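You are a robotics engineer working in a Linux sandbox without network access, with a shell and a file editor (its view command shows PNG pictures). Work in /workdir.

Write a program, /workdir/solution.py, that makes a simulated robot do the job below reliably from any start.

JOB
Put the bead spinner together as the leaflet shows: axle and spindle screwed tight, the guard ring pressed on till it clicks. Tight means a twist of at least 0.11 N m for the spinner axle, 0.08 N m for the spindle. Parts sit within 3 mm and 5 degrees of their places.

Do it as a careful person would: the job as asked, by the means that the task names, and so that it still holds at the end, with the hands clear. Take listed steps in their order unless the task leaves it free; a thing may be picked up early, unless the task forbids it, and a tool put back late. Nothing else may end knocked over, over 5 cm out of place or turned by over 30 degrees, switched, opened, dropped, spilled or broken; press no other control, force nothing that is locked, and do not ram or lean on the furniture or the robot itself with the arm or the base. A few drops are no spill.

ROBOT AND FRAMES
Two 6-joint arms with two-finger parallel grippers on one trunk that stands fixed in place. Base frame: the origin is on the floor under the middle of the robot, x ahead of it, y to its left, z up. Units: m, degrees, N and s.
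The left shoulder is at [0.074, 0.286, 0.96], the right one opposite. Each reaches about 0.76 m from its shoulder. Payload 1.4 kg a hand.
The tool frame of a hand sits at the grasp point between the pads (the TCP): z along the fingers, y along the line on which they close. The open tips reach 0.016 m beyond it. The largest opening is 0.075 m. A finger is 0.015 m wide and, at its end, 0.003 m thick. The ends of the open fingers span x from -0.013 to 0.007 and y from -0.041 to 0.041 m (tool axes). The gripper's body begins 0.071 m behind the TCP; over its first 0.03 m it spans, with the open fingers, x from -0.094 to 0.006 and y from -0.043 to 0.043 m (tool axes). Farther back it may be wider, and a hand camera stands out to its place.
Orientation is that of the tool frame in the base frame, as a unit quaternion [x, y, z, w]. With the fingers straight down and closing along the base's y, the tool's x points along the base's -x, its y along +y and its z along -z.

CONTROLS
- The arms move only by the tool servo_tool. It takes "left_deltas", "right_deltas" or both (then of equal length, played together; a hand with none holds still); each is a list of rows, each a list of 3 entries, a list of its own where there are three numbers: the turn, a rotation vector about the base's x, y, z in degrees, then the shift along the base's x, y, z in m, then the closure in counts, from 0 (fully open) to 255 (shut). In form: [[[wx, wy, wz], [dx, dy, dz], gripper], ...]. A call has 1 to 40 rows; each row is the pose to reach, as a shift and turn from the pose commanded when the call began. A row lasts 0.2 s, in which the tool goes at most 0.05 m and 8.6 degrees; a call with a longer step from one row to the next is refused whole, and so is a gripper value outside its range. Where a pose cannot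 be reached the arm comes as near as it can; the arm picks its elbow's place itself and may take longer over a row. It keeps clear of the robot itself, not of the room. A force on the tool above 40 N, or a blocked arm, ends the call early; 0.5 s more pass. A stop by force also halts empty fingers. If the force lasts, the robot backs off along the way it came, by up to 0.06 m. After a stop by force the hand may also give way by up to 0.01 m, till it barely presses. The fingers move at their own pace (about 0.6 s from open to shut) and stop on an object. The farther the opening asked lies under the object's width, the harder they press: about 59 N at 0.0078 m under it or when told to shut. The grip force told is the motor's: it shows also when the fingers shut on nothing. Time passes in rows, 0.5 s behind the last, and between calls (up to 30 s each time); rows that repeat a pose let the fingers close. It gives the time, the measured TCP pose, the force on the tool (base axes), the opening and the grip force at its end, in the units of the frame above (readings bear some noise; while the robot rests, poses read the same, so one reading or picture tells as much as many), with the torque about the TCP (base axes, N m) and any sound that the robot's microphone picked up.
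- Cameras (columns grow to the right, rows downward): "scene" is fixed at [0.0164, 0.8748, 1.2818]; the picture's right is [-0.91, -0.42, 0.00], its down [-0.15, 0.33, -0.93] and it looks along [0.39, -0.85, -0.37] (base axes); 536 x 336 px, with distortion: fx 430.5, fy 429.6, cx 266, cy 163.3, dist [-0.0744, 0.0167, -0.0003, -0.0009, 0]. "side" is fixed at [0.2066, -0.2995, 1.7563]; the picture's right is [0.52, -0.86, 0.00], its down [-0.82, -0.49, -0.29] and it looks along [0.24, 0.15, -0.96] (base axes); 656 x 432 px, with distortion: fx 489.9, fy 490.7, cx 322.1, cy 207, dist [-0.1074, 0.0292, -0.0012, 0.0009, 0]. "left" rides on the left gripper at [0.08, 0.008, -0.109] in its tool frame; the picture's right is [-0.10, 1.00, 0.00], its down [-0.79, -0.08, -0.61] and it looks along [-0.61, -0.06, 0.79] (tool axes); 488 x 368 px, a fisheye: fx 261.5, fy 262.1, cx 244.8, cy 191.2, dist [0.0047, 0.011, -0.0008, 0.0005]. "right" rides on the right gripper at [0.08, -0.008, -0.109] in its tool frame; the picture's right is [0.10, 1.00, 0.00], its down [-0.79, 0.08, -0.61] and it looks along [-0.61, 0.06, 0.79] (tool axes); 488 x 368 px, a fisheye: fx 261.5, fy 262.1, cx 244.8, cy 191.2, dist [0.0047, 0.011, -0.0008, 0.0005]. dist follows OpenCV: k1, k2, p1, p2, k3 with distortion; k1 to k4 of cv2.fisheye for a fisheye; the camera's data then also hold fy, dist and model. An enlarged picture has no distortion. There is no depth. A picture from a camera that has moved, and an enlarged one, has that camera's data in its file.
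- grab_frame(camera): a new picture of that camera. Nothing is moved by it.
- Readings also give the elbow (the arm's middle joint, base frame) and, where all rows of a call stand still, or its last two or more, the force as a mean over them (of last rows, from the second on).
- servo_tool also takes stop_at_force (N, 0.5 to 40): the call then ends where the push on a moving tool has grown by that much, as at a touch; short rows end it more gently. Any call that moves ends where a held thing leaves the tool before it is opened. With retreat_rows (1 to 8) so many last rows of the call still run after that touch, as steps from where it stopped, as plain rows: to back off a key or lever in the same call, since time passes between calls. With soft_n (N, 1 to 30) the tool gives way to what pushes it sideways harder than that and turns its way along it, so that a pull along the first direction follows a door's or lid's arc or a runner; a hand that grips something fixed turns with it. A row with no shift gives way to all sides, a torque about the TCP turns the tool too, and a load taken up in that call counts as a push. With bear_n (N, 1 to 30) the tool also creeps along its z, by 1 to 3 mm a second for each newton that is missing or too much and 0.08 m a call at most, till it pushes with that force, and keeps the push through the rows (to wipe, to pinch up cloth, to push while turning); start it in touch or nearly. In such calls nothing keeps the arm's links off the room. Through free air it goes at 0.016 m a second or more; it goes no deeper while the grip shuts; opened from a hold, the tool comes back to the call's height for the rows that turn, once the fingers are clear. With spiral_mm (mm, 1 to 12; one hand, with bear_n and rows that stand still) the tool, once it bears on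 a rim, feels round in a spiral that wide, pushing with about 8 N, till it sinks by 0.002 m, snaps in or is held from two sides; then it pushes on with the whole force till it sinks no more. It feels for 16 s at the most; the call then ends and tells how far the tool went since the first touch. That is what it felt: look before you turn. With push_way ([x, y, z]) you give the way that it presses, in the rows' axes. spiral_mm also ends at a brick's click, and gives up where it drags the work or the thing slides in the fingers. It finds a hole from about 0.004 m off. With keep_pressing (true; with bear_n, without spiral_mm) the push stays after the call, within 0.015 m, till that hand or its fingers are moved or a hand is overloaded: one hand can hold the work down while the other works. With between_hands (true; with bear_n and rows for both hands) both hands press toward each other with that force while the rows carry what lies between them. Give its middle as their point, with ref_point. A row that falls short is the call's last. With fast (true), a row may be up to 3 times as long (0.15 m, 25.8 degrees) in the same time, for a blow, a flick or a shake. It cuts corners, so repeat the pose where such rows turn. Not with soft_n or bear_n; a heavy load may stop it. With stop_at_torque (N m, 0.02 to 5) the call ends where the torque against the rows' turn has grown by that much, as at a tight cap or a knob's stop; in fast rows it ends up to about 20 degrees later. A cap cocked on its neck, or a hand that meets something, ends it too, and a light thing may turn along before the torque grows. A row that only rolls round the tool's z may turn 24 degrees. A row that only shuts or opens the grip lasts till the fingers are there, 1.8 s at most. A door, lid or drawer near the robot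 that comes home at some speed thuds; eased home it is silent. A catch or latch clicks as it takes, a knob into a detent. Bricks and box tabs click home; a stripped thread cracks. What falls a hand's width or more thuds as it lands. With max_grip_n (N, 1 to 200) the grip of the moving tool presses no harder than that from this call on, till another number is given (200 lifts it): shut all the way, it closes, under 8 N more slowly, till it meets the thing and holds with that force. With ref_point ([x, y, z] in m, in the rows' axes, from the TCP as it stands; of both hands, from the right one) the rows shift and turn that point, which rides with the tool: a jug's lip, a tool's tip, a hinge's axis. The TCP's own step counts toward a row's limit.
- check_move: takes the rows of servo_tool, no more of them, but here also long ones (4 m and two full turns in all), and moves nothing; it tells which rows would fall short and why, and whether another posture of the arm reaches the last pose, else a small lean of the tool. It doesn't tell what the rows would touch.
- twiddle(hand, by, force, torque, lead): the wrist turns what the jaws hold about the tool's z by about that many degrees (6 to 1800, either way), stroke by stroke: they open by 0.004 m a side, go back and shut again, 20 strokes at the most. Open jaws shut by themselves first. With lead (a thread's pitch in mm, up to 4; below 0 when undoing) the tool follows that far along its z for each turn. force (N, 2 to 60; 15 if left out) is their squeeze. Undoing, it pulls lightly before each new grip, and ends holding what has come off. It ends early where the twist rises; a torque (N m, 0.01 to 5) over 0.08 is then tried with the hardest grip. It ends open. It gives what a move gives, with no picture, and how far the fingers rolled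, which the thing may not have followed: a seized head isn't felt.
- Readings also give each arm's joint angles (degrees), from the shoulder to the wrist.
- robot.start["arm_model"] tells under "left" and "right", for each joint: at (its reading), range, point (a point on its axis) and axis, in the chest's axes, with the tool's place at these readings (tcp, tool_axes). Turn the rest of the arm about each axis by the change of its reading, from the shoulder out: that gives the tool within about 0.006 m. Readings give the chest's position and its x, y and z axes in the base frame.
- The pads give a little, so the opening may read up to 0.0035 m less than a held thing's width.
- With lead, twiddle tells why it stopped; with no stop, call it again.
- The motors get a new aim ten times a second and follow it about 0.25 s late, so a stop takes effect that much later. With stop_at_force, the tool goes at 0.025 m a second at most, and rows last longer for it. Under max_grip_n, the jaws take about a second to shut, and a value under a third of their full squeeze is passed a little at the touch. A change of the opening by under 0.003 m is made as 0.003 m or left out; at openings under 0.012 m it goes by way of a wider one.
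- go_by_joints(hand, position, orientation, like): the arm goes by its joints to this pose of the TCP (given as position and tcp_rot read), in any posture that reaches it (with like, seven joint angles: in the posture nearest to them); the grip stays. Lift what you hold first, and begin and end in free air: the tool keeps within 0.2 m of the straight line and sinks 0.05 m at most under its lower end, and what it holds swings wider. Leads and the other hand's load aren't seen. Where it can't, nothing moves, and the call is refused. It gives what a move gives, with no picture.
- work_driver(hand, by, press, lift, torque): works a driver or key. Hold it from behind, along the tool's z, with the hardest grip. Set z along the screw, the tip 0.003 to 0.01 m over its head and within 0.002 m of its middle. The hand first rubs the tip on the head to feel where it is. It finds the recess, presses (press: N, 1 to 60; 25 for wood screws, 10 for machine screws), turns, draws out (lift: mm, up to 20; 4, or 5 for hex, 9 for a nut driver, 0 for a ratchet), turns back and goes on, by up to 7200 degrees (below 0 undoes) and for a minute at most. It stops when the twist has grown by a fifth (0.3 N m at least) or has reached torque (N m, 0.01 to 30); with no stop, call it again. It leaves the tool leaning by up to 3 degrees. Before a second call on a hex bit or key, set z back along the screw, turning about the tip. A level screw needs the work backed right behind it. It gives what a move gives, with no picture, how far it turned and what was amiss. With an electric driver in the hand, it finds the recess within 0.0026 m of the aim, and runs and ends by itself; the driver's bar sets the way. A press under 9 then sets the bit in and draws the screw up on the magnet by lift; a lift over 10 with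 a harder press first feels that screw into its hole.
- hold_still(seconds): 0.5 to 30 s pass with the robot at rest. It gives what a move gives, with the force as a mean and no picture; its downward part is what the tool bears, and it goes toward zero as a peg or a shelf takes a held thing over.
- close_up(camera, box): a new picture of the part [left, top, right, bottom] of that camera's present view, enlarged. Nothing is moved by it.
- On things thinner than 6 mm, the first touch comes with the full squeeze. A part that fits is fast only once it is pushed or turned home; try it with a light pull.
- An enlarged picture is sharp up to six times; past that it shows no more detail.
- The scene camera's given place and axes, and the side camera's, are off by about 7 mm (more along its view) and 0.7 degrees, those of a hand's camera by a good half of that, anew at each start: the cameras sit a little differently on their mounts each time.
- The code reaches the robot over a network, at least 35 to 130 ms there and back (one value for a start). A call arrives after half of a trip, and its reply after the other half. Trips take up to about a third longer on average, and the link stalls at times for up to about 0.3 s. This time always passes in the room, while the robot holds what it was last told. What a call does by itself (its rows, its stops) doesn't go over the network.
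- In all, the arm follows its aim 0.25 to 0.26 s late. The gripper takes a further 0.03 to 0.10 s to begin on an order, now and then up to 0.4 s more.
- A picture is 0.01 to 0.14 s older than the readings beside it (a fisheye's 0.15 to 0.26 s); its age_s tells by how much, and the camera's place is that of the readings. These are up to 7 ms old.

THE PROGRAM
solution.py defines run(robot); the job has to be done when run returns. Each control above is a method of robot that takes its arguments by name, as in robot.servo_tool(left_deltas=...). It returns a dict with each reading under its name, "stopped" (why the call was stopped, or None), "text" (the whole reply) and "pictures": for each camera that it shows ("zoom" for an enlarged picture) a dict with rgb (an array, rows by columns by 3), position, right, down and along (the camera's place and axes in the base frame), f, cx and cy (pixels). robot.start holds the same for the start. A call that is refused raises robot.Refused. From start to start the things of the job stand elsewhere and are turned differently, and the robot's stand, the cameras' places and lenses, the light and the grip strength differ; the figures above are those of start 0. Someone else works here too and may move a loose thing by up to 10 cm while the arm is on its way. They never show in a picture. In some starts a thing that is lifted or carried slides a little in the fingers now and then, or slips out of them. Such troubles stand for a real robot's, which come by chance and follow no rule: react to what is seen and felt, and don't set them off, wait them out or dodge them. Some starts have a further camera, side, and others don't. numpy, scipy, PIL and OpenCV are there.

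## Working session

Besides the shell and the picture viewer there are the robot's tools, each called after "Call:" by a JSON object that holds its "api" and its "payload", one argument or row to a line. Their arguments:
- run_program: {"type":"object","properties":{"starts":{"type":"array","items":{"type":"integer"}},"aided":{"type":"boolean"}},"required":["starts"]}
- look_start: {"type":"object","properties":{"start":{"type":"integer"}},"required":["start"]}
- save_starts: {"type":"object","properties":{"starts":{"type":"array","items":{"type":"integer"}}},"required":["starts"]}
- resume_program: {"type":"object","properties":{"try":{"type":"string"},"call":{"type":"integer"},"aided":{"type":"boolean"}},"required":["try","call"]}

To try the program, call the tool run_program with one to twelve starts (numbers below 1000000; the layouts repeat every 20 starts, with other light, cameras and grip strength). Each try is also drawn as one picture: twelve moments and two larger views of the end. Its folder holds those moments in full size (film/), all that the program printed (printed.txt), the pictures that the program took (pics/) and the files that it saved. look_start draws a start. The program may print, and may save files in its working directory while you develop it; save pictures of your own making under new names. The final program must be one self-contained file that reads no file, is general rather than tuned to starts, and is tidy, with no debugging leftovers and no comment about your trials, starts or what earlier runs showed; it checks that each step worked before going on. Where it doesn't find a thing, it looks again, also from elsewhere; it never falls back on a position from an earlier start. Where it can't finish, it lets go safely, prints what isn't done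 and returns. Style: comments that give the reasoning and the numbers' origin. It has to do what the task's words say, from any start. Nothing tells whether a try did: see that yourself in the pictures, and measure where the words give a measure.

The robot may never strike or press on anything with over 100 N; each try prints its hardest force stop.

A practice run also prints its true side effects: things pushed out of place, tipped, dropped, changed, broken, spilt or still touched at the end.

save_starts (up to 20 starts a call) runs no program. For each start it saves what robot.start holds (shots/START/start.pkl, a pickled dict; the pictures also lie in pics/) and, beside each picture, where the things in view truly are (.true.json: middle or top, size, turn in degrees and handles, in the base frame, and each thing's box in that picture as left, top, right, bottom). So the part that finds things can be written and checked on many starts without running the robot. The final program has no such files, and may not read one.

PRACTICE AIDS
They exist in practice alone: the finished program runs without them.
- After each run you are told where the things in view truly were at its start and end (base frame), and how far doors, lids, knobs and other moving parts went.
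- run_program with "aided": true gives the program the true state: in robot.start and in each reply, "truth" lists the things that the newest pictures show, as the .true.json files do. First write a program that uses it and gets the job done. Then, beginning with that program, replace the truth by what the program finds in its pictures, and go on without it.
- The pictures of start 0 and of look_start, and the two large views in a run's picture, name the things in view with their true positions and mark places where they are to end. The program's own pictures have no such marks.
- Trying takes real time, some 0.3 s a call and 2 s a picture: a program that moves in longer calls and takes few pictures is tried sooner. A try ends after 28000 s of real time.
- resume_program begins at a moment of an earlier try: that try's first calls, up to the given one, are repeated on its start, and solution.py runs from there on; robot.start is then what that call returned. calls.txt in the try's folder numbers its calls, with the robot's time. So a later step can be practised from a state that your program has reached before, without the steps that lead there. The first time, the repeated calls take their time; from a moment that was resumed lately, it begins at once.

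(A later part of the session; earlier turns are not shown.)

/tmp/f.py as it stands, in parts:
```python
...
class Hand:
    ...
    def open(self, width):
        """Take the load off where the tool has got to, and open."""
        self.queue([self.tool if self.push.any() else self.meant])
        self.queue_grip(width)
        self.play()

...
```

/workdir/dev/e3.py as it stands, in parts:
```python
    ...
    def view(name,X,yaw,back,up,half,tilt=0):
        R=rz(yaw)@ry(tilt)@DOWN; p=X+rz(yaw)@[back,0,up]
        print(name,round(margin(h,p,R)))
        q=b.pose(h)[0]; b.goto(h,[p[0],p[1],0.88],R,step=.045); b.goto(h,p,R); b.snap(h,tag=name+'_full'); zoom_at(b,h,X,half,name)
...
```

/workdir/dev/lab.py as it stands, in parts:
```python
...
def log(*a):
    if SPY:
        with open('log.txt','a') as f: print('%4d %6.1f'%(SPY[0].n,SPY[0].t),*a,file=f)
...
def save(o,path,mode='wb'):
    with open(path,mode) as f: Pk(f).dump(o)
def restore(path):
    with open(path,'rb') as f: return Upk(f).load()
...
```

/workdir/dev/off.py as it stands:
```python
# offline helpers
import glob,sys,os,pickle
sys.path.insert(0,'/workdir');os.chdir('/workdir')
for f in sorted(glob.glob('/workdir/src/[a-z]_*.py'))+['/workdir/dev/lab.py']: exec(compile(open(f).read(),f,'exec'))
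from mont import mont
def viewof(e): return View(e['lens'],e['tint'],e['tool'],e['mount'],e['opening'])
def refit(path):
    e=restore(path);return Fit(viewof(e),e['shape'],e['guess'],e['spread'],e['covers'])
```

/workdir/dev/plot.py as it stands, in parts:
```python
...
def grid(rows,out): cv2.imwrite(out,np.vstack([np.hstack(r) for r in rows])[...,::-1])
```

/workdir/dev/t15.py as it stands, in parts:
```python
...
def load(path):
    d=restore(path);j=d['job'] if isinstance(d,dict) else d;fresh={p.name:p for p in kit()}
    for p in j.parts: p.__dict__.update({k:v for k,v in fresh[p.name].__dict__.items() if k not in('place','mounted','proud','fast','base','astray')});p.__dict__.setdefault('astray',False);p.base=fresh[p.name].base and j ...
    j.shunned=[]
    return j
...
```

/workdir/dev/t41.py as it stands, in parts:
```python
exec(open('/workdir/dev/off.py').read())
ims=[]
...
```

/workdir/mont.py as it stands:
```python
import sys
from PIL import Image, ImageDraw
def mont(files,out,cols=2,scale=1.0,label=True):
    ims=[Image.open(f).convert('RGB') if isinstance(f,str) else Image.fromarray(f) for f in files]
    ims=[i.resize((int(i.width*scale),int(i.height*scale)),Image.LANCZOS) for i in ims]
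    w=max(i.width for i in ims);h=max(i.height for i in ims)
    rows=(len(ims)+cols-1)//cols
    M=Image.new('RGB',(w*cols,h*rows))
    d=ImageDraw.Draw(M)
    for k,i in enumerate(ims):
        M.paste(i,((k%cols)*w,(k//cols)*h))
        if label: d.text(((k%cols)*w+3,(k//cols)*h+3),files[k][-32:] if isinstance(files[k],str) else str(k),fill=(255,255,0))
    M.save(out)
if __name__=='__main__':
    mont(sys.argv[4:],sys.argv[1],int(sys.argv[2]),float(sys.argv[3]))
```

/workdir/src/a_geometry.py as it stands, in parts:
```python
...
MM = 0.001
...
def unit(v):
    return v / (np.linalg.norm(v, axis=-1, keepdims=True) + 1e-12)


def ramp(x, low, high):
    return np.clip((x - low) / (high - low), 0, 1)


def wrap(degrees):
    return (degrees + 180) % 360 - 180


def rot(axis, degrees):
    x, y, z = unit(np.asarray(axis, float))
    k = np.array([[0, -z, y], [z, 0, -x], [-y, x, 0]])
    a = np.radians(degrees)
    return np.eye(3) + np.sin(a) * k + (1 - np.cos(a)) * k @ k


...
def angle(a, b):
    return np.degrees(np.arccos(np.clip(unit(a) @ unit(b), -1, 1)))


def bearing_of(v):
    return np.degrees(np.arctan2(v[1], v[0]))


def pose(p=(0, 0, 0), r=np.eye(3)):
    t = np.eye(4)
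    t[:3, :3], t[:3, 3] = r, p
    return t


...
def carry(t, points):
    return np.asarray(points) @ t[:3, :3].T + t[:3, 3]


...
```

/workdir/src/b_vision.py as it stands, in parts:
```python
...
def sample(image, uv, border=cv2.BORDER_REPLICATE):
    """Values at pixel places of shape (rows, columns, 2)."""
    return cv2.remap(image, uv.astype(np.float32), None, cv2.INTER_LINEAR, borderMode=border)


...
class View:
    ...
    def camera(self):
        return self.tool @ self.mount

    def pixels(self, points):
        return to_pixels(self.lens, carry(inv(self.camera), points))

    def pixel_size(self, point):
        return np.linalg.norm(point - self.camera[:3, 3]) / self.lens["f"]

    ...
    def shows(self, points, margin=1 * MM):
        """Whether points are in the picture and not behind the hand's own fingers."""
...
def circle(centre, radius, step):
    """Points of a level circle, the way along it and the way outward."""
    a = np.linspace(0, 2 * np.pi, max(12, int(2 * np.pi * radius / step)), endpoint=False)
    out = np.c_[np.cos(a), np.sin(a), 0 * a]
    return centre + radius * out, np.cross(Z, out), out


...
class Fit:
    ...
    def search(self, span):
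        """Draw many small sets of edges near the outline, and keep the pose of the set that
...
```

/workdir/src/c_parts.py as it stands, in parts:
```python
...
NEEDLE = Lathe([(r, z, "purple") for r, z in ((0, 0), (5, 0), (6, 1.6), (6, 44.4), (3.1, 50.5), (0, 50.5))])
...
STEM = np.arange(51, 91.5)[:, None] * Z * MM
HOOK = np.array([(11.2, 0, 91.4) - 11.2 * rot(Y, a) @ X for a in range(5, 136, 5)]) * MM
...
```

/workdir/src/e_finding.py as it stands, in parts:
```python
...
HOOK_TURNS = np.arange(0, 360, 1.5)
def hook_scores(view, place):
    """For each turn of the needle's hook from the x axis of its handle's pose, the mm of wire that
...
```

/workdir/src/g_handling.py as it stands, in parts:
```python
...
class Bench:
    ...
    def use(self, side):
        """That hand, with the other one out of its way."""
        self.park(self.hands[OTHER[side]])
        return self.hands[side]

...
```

```bash
cd /workdir && cat > dev/t49.py <<'EOF'
exec(open('/workdir/dev/off.py').read())
import re
# collect the hook views of mounted needles, with truth
data=[]
for f in sorted(glob.glob('runs/05[1-8]_start*/log.txt')+glob.glob('runs/06*_start*/log.txt')):
    L=open(f).read().split('\n');group=[];prev=None
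    for l in L:
        m=re.search(r' o(\d+) ([lr]) NEEDLE',l)
        if m: prev=(int(m.group(1)),m.group(2))
        if 'hookview' in l: group.append(prev)
        m=re.search(r'HOOK (\S+) world (\S+) T:needle \[(\S+), (\S+)\] y(\S+) t(\d+) z(\S+) T:r foot .* y(\S+) t0',l)
        if m:
            if int(m.group(6))<5 and abs(float(m.group(7))-0.745)<0.0006:
                data.append(dict(run=os.path.dirname(f),views=group,true=float(m.group(5))+90,foot=float(m.group(8)),rel=float(m.group(1)),world=float(m.group(2))))
            group=[]
        elif 'HOOK' in l or 'TROUBLE' in l: group=[]
print(len(data))
rows=[]
for d in data:
    d['fits']=[]
    for k,side in d['views']:
        e=restore('%s/fit%03d.pkl'%(d['run'],k));d['fits'].append((side,e))
save(data,'v/hooks.pkl')
err=np.array([wrap(d['world']-d['true']) for d in data]);rel=np.array([wrap(d['rel']-(d['true']-d['foot'])) for d in data])
print('world err',err.mean(),err.std(),'rel err',rel.mean(),rel.std(),np.sort(rel).round(1))
EOF
python dev/t49.py
cat > dev/t50.py <<'EOF'
exec(open('/workdir/dev/off.py').read())
data=restore('v/hooks.pkl');rows=[]
for d in data:
    for side,e in d['fits']:
        v=viewof(e);s=hook_scores(v,e['pose']);b=HOOK_TURNS[s.argmax()];off=wrap(HOOK_TURNS-b)
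        b=b+np.average(off,weights=np.exp((s-s.max())/0.4)*(abs(off)<12))
        los=carry(e['pose'],STEM[-1])-v.camera[:3,3]
        w=b+bearing_of(e['pose'][:3,0])
        rows.append((wrap(bearing_of(los)-d['true']),angle(los,-Z),wrap(w-d['true']),s.max(),side=='l',angle(e['pose'][:3,2],Z)))
rows=np.array(rows);np.save('v/hookrows.npy',rows)
import matplotlib;matplotlib.use('Agg');import matplotlib.pyplot as plt
fig,a=plt.subplots(1,2,figsize=(14,5));c=a[0].scatter(rows[:,0],rows[:,2].clip(-12,12),c=rows[:,1]);plt.colorbar(c);a[0].grid();a[1].scatter(rows[:,3],rows[:,2].clip(-12,12),c=rows[:,4]);a[1].grid();plt.savefig('v/a.png')
EOF
python dev/t50.py
```

```text
70
world err -1.2785714285714285 1.6641508222464914 rel err -0.9814285714285701 15.438239100707447 [-92.8  -4.8  -4.   -3.8  -3.8  -3.7  -3.5  -3.1  -2.6  -2.5  -2.5  -2.4  -2.   -2.   -2.   -1.7  -1.7  -1.7  -1.6  -1.6  -1.6  -1.5  -1.5  -1.5  -1.5  -1.4  -1.3  -1.2
  -1.2  -1.2  -1.1  -1.   -1.   -1.   -1.   -0.9  -0.9  -0.9  -0.9  -0.8  -0.7  -0.7  -0.6  -0.6  -0.5  -0.4  -0.3  -0.3  -0.2  -0.2  -0.1  -0.1   0.2   0.2   0.3   0.5
   0.6   0.7   0.7   0.7   0.8   0.8   0.8   0.8   0.9   1.3   1.4   1.4   2.   89.1]Traceback (most recent call last):
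  File "/workdir/dev/t50.py", line 11, in <module>
    import matplotlib;matplotlib.use('Agg');import matplotlib.pyplot as plt
    ^^^^^^^^^^^^^^^^^
ModuleNotFoundError: No module named 'matplotlib'
```

```bash
cd /workdir && python - <<'EOF'
import numpy as np
np.set_printoptions(precision=1,suppress=True,linewidth=170)
r=np.load('v/hookrows.npy')
print(len(r))
for lo in range(-180,180,15):
    s=r[(r[:,0]>=lo)&(r[:,0]<lo+15)]
    if len(s): print(lo,len(s),'steep',s[:,1].mean().round(),'err',np.sort(s[:,2]))
EOF
```

```text
140
-75 1 steep 20.0 err [3.6]
-60 13 steep 20.0 err [-2.3 -0.3  0.9  0.9  1.6  2.1  2.3  2.6  2.8  2.8  3.   3.4  3.7]
-45 13 steep 40.0 err [-10.1  -8.3  -7.2  -6.7  -6.2  -5.9  -5.1  -0.6  -0.3  -0.    0.1   0.4   0.8]
-30 5 steep 49.0 err [-6.8 -4.2 -3.9 -3.3 -2.7]
0 1 steep 33.0 err [2.1]
15 23 steep 35.0 err [-3.4 -2.8 -2.6 -2.6 -2.2 -2.1 -1.5 -1.5 -1.5 -1.3 -1.1 -1.1 -1.  -0.8 -0.7 -0.6 -0.6 -0.1  0.4  0.6  1.   1.8  3.3]
30 25 steep 37.0 err [-5.2 -4.7 -2.8 -2.7 -2.7 -2.6 -2.5 -2.4 -2.4 -2.3 -2.2 -1.6 -1.4 -1.3 -1.1 -1.  -0.9 -0.6 -0.4 -0.4 -0.1  0.1  0.1  0.8  3.4]
45 4 steep 33.0 err [-1.7 -1.7 -1.6  4.2]
60 9 steep 41.0 err [-3.9 -2.9 -2.5 -2.3 -1.9 -1.8 -1.5 -1.3 -1.1]
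75 26 steep 37.0 err [-3.7 -2.7 -2.1 -2.  -1.9 -1.9 -1.8 -1.8 -1.8 -1.7 -1.6 -1.4 -1.3 -1.2 -1.1 -1.1 -1.  -0.8 -0.7 -0.7 -0.6 -0.6 -0.5 -0.1  0.   0.1]
90 12 steep 21.0 err [-2.9 -1.9 -1.8 -1.8 -1.7 -1.2 -1.  -0.9 -0.8 -0.7 -0.3 -0. ]
105 3 steep 34.0 err [-1.9 -1.5 -1.3]
120 1 steep 30.0 err [-0.7]
135 2 steep 33.0 err [0.1 0.4]
150 2 steep 34.0 err [-1.2  0.7]
```

```bash
cd /workdir && cat > dev/t51.py <<'EOF'
exec(open('/workdir/dev/off.py').read())
data=restore('v/hooks.pkl');rows=np.load('v/hookrows.npy');allv=[(d,e) for d in data for _,e in d['fits']]
order=[i for i in np.argsort(rows[:,2])[:6]]+[i for i in np.argsort(abs(rows[:,0]-82))[:3]]+[i for i in np.argsort(abs(rows[:,0]-25))[:3]]
ims=[]
for i in order:
    d,e=allv[i];v=viewof(e);p=e['pose'];t=wrap(d['true']-bearing_of(p[:3,0]))
    uv=v.pixels(carry(p@pose(r=rot(Z,t)),np.vstack([STEM[-14::2],HOOK[::2]])));c=uv.mean(0).astype(int);S=3
    im=cv2.resize(np.ascontiguousarray(v.lens['rgb']),None,fx=S,fy=S,interpolation=cv2.INTER_CUBIC)
    for u in uv: cv2.circle(im,tuple(np.int32(np.round((u+.5)*S-.5))),1,(255,0,0),-1)
    im=np.pad(im,((220,220),(220,220),(0,0)))[c[1]*S:c[1]*S+440,c[0]*S:c[0]*S+440].copy()
    cv2.putText(im,'%d %d e%.1f'%tuple(rows[i,:3]),(5,20),0,0.6,(255,255,0),2);ims.append(im)
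cv2.imwrite('v/a.png',np.vstack([np.hstack(ims[i:i+4]) for i in range(0,12,4)])[...,::-1])
EOF
python dev/t51.py
```

```text
(no output)
```

View /workdir/v/a.png

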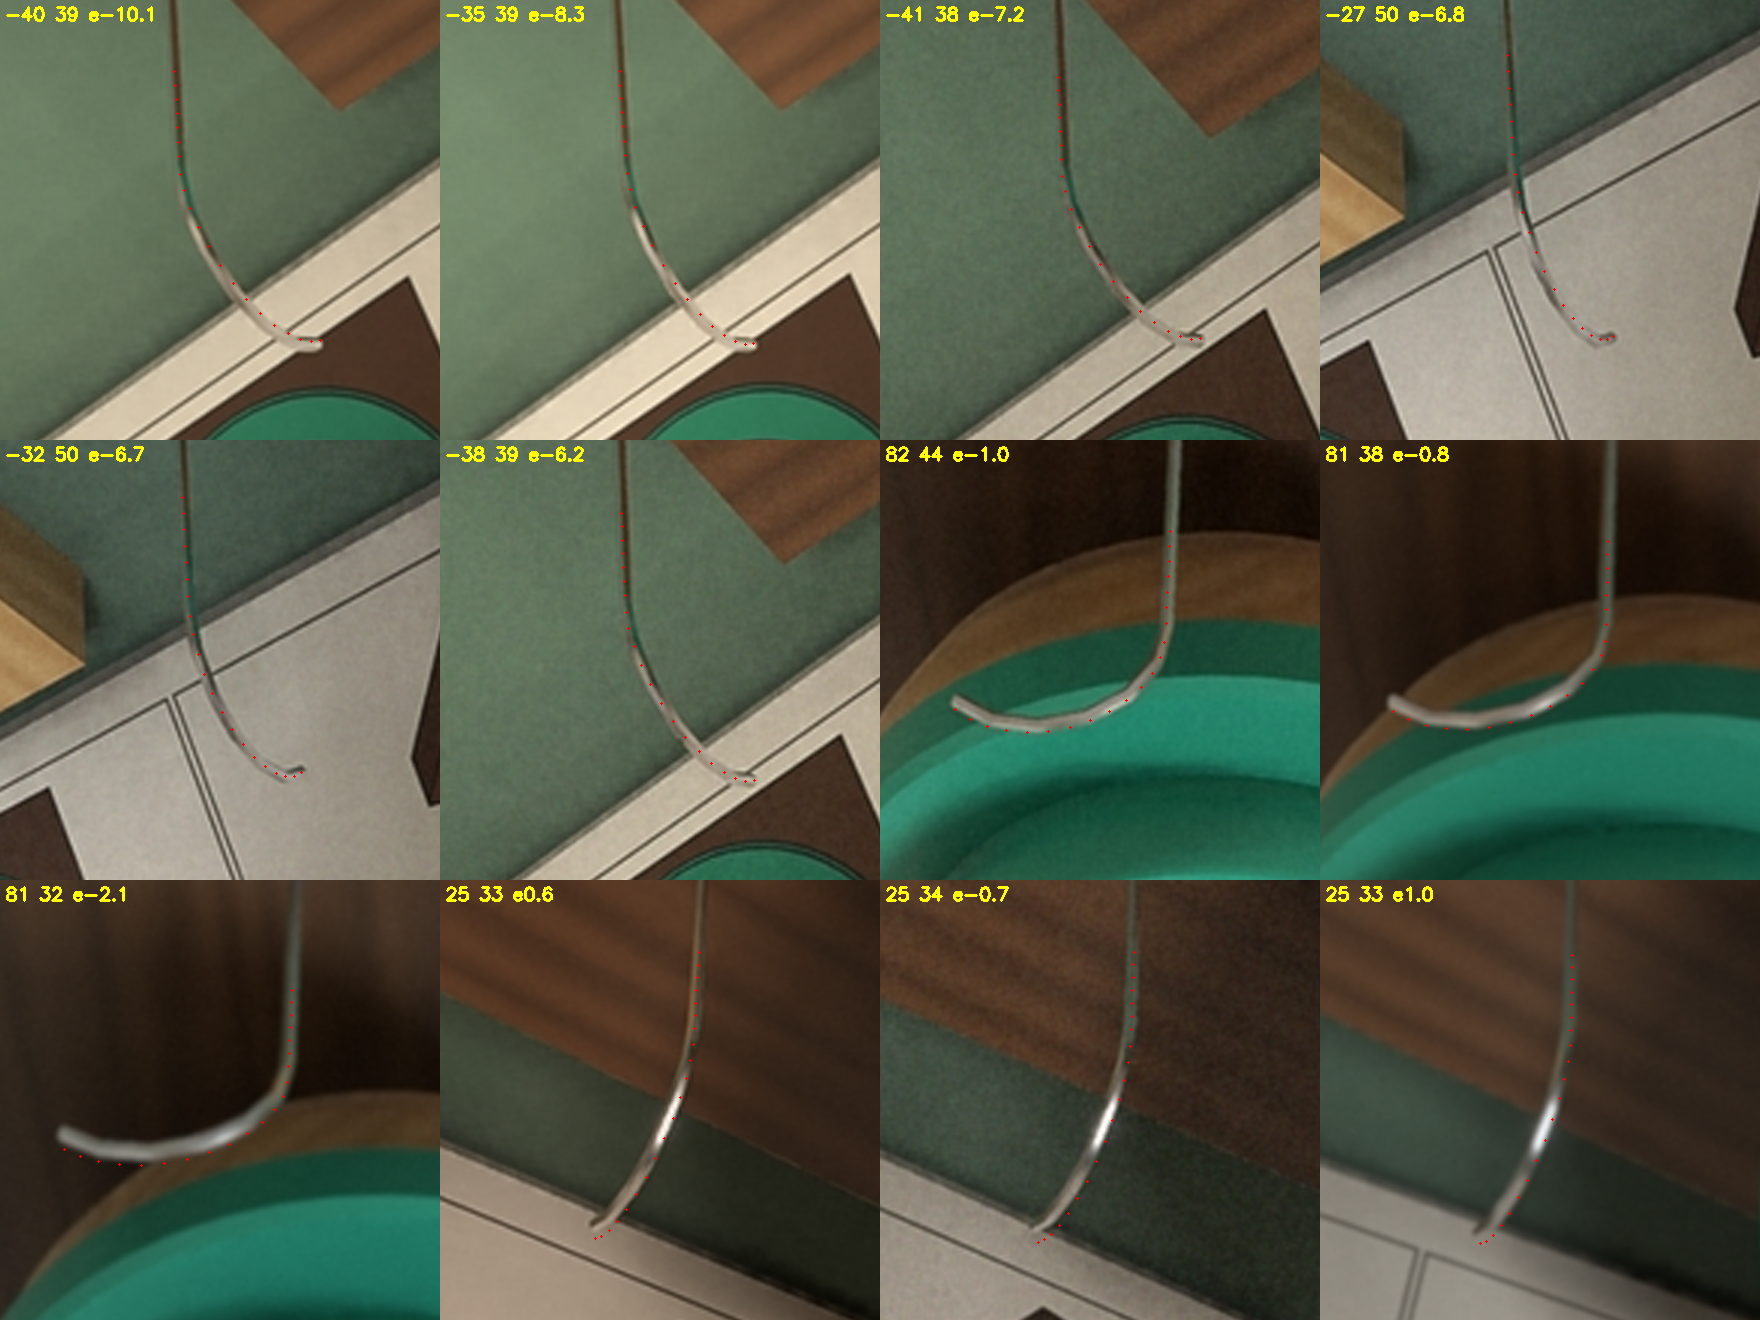

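```bash
cd /workdir && cat > dev/t52.py <<'EOF'
exec(open('/workdir/dev/off.py').read())
data=restore('v/hooks.pkl')
for d in data: d['v']=[(viewof(e),e['pose']) for _,e in d['fits']]
def scores(view,place,turns,k=0.2,R=11.2,H=91.4,end=135,half=1.1,soft=0.2,tipw=0):
    HOOK=np.array([(R,0,H)-R*rot(Y,a)@X for a in range(5,end+1,5)])*MM
    image, pixel = np.log(view.rgb + 12), view.pixel_size(carry(place, HOOK[0])) / MM
    shifts = np.stack(np.meshgrid(*[np.arange(-2, 2.1, 0.2)] * 2), -1).reshape(-1, 2) / pixel
    doubt = k * ((shifts * pixel) ** 2).sum(1)
    def worth(points, weight):
        uv = view.pixels(points)
        along = np.gradient(uv, axis=0)
        across = unit(along)[:, None, ::-1] * [1, -1] * half / pixel
        mid, *sides = (sample(image, uv[:, None] + shifts + k * across) for k in (0, -1, 1))
        a, b = (mid - side for side in sides)
        ridge = np.sqrt(np.maximum((a * b).sum(2), 0))
        length = np.linalg.norm(along, axis=1) * pixel * weight * view.shows(points)
        return length @ (ridge / np.hypot(ridge, soft) - 0.3)
    stem = carry(place, STEM)
    stem_worth, near_stem = worth(stem[-20:], 1) - doubt, cKDTree(view.pixels(stem))
    out = []
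    for turn in turns:
        hook = carry(place @ pose(r=rot(Z, turn)), HOOK)
        apart = ramp(near_stem.query(view.pixels(hook))[0] * pixel, 0.6, 1.4)
        out.append((worth(hook, apart) + stem_worth).max() - stem_worth.max())
    return np.array(out)
OFF=np.arange(-15,15.1,1.5)
def test(**k):
    errs=[];one=[];tot=0
    for d in data:
        S=[scores(v,p,d['true']-bearing_of(p[:3,0])+OFF,**k) for v,p in d['v']]
        est=lambda s:np.average(OFF,weights=np.exp((s-s.max())/0.4))
        errs.append(est(sum(S)));one+=[est(s) for s in S];tot+=sum(S).max()
    errs=np.array(errs);one=np.array(one)
    print(k,'mean %.2f sd %.2f worst %.1f %.1f | single sd %.2f | score %.2f'%(errs.mean(),errs.std(),errs.min(),errs.max(),one.std(),tot/len(data)),flush=True)
for a in sys.argv[1:]: eval('test(%s)'%a)
EOF
(python dev/t52.py "" "k=1" "k=3" "H=90.9" "H=90.9,k=1" "H=90.4,k=1" & python dev/t52.py "R=11" "R=11.5" "end=145" "end=125" "half=0.8" "soft=0.1" ; wait)
```

```text
{} mean -1.38 sd 1.72 worst -6.0 2.1 | single sd 2.23 | score 27.88
{'R': 11} mean -1.22 sd 1.81 worst -5.9 2.3 | single sd 2.26 | score 27.65
{'k': 1} mean -2.22 sd 1.69 worst -6.0 1.4 | single sd 2.36 | score 26.76
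{'R': 11.5} mean -1.51 sd 1.77 worst -7.5 2.1 | single sd 2.16 | score 27.93
{'k': 3} mean -2.60 sd 2.11 worst -6.1 7.0 | single sd 2.96 | score 25.16
{'end': 145} mean -0.60 sd 1.78 worst -6.0 3.1 | single sd 2.36 | score 28.15
{'H': 90.9} mean -1.23 sd 1.81 worst -5.9 2.8 | single sd 2.33 | score 27.73
{'end': 125} mean -1.95 sd 2.11 worst -6.4 2.2 | single sd 2.71 | score 26.65
{'H': 90.9, 'k': 1} mean -1.82 sd 1.67 worst -5.2 1.3 | single sd 2.14 | score 27.03
{'half': 0.8} mean -1.16 sd 1.84 worst -7.5 3.2 | single sd 2.24 | score 26.40
{'H': 90.4, 'k': 1} mean -1.43 sd 1.75 worst -5.8 1.4 | single sd 2.20 | score 27.07
{'soft': 0.1} mean -1.43 sd 1.61 worst -6.0 1.8 | single sd 2.09 | score 29.66
```

```bash
cd /workdir && (python dev/t52.py "end=140,R=11.5,soft=.1,H=90.9" "end=145,R=11.5,soft=.1,H=90.4" "end=150,R=11.5,soft=.1,H=90.4"  "end=140,R=11.8,soft=.1,H=90.4" "end=145,R=11.2,soft=.1,H=90.4,k=.6" "end=145,R=11.5,soft=.05,H=90.4,k=.6" & python dev/t52.py "end=140,R=11.5,soft=.1,H=90.4,k=.6" "end=140,R=12,soft=.1,H=90" "end=145,R=11.5,soft=.1,H=89.9,k=.6" "end=145,R=11.5,soft=.1,H=90.4,half=1.4" "end=145,R=11.5,soft=.1,H=90.4,k=1.5" "end=145,R=11.8,soft=.1,H=89.9,k=1"; wait)
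```

```text
{'end': 140, 'R': 11.5, 'soft': 0.1, 'H': 90.9} mean -0.74 sd 1.67 worst -5.0 2.8 | single sd 2.12 | score 30.00
{'end': 140, 'R': 11.5, 'soft': 0.1, 'H': 90.4, 'k': 0.6} mean -1.12 sd 1.55 worst -5.4 1.4 | single sd 2.05 | score 29.49
{'end': 140, 'R': 12, 'soft': 0.1, 'H': 90} mean -1.41 sd 1.86 worst -6.5 2.5 | single sd 2.57 | score 29.53
{'end': 145, 'R': 11.5, 'soft': 0.1, 'H': 90.4} mean -0.41 sd 1.94 worst -5.6 3.9 | single sd 2.49 | score 29.95
{'end': 145, 'R': 11.5, 'soft': 0.1, 'H': 89.9, 'k': 0.6} mean -0.64 sd 1.83 worst -6.2 3.3 | single sd 2.40 | score 29.39
{'end': 150, 'R': 11.5, 'soft': 0.1, 'H': 90.4} mean -0.43 sd 2.08 worst -5.9 4.2 | single sd 2.67 | score 29.90
{'end': 145, 'R': 11.5, 'soft': 0.1, 'H': 90.4, 'half': 1.4} mean -0.41 sd 2.08 worst -7.6 3.5 | single sd 2.70 | score 30.20
{'end': 140, 'R': 11.8, 'soft': 0.1, 'H': 90.4} mean -1.08 sd 1.96 worst -6.4 2.2 | single sd 2.34 | score 29.81
{'end': 145, 'R': 11.5, 'soft': 0.1, 'H': 90.4, 'k': 1.5} mean -1.76 sd 1.57 worst -6.0 1.3 | single sd 2.20 | score 28.67
{'end': 145, 'R': 11.2, 'soft': 0.1, 'H': 90.4, 'k': 0.6} mean -0.56 sd 1.59 worst -4.5 2.3 | single sd 2.18 | score 29.55
{'end': 145, 'R': 11.8, 'soft': 0.1, 'H': 89.9, 'k': 1} mean -1.68 sd 1.62 worst -6.4 2.0 | single sd 2.17 | score 28.81
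{'end': 145, 'R': 11.5, 'soft': 0.05, 'H': 90.4, 'k': 0.6} mean -1.15 sd 1.46 worst -5.4 1.6 | single sd 2.06 | score 30.52
```

```bash
cd /workdir && python - <<'EOF' > v/combos.txt
import itertools
for R,e,H,k,s,h in itertools.product((10.9,11.2),(140,145),(90.4,90.9),(.6,1.2),(.05,.1),(.9,1.1)): print('R=%s,end=%s,H=%s,k=%s,soft=%s,half=%s'%(R,e,H,k,s,h))
EOF
export OMP_NUM_THREADS=1; time (python dev/t52.py $(head -n 32 v/combos.txt) > v/c1.txt & python dev/t52.py $(tail -n 32 v/combos.txt) > v/c2.txt; wait); cat v/c1.txt v/c2.txt | python -c "
import sys,re
L=[(float(re.search(r'mean (\S+)',l).group(1))**2+float(re.search(r'sd (\S+)',l).group(1))**2,l.strip()) for l in sys.stdin]
for a,l in sorted(L)[:14]: print('%.2f'%a**.5,l)"
```

```text
1.46 {'R': 10.9, 'end': 145, 'H': 90.4, 'k': 0.6, 'soft': 0.05, 'half': 1.1} mean -0.35 sd 1.42 worst -3.9 1.9 | single sd 2.13 | score 30.04
1.48 {'R': 10.9, 'end': 145, 'H': 90.9, 'k': 0.6, 'soft': 0.05, 'half': 1.1} mean -0.69 sd 1.31 worst -4.5 1.4 | single sd 1.93 | score 30.30
1.52 {'R': 10.9, 'end': 145, 'H': 90.9, 'k': 0.6, 'soft': 0.05, 'half': 0.9} mean -0.53 sd 1.42 worst -4.5 2.2 | single sd 1.89 | score 29.97
1.52 {'R': 11.2, 'end': 145, 'H': 90.4, 'k': 0.6, 'soft': 0.05, 'half': 1.1} mean -0.56 sd 1.41 worst -4.5 1.8 | single sd 2.04 | score 30.50
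1.56 {'R': 10.9, 'end': 145, 'H': 90.4, 'k': 0.6, 'soft': 0.1, 'half': 1.1} mean -0.35 sd 1.52 worst -3.7 2.2 | single sd 2.31 | score 29.24
1.58 {'R': 10.9, 'end': 145, 'H': 90.4, 'k': 1.2, 'soft': 0.05, 'half': 1.1} mean -0.52 sd 1.49 worst -4.5 1.6 | single sd 2.26 | score 29.72
1.58 {'R': 10.9, 'end': 145, 'H': 90.9, 'k': 0.6, 'soft': 0.1, 'half': 1.1} mean -0.68 sd 1.43 worst -4.6 1.7 | single sd 2.00 | score 29.47
1.61 {'R': 10.9, 'end': 145, 'H': 90.9, 'k': 0.6, 'soft': 0.1, 'half': 0.9} mean -0.52 sd 1.52 worst -4.7 2.0 | single sd 1.96 | score 29.02
1.62 {'R': 11.2, 'end': 140, 'H': 90.4, 'k': 0.6, 'soft': 0.05, 'half': 1.1} mean -0.90 sd 1.35 worst -4.5 1.5 | single sd 1.90 | score 30.28
1.65 {'R': 11.2, 'end': 145, 'H': 90.4, 'k': 0.6, 'soft': 0.05, 'half': 0.9} mean -0.60 sd 1.54 worst -4.5 1.9 | single sd 2.02 | score 30.07
1.66 {'R': 10.9, 'end': 145, 'H': 90.9, 'k': 1.2, 'soft': 0.05, 'half': 1.1} mean -0.94 sd 1.37 worst -4.6 1.5 | single sd 1.98 | score 29.95
1.67 {'R': 10.9, 'end': 145, 'H': 90.4, 'k': 0.6, 'soft': 0.05, 'half': 0.9} mean -0.39 sd 1.62 worst -4.5 2.1 | single sd 2.21 | score 29.71
1.67 {'R': 11.2, 'end': 145, 'H': 90.9, 'k': 0.6, 'soft': 0.05, 'half': 1.1} mean -0.97 sd 1.36 worst -5.1 1.5 | single sd 1.97 | score 30.53
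1.67 {'R': 10.9, 'end': 145, 'H': 90.9, 'k': 1.2, 'soft': 0.05, 'half': 0.9} mean -0.82 sd 1.46 worst -4.5 1.8 | single sd 1.94 | score 29.46
real	3m37.755s
user	6m44.794s
sys	0m20.378s
```

```bash
cd /workdir; ls; wc -l src/*; cat mk.sh; grep -n "HOOK\|STEM" src/*
```

```text
dev
ed.py
lg.sh
mk.sh
mont.py
ov.sh
pics
runs
shots
show.py
sm.py
solution.py
src
src_old1
src_old2
src_old3
src_old4
src_old5
src_old6
st_bowl.pkl
st_bowlhover.pkl
st_collar.pkl
st_holding.pkl
st_hover.pkl
st_hover22.pkl
st_hover29.pkl
st_hover45.pkl
st_in.pkl
st_on22.pkl
st_on29.pkl
st_on45.pkl
st_open.pkl
st_pinched.pkl
st_prepress.pkl
st_pressed.pkl
st_ring.pkl
st_seated.pkl
st_sgrip.pkl
st_shover.pkl
st_speck0.pkl
st_stack.pkl
st_t0.pkl
st_t1.pkl
st_t2.pkl
start0
tr.py
v
   177 src/a_geometry.py
   381 src/b_vision.py
    51 src/c_parts.py
   317 src/d_hands.py
   203 src/e_finding.py
   198 src/f_bench.py
   482 src/g_handling.py
   338 src/h_job.py
  2147 total
#!/bin/bash
cd /workdir; cat src/[a-z]_*.py dev/lab.py "$@" > solution.py; python -c "import ast;ast.parse(open('solution.py').read())"
src/c_parts.py:29:STEM = np.arange(51, 91.5)[:, None] * Z * MM
src/c_parts.py:30:HOOK = np.array([(11.2, 0, 91.4) - 11.2 * rot(Y, a) @ X for a in range(5, 136, 5)]) * MM
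src/e_finding.py:149:HOOK_TURNS = np.arange(0, 360, 1.5)
src/e_finding.py:155:    image, pixel = np.log(view.rgb + 12), view.pixel_size(carry(place, HOOK[0])) / MM
src/e_finding.py:169:    stem = carry(place, STEM)
src/e_finding.py:172:    for turn in HOOK_TURNS:
src/e_finding.py:173:        hook = carry(place @ pose(r=rot(Z, turn)), HOOK)
src/f_bench.py:81:    needle.bulk = np.vstack([needle.bulk, STEM] + [HOOK[::4] @ rot(Z, turn) - drop * Z for turn in range(0, 360, 20)
src/f_bench.py:183:    hook = carry(held @ pose(r=rot(Z, turn)), HOOK)
src/h_job.py:209:            hand = self.hand_over(carry(self.place(needle), STEM[-1]), tools)
src/h_job.py:215:            fit = self.look(hand, NEEDLE, place, doubt, needle, carry(place, STEM[15]))
src/h_job.py:221:            best = HOOK_TURNS[scores.argmax()]
src/h_job.py:222:            off = wrap(HOOK_TURNS - best)
```

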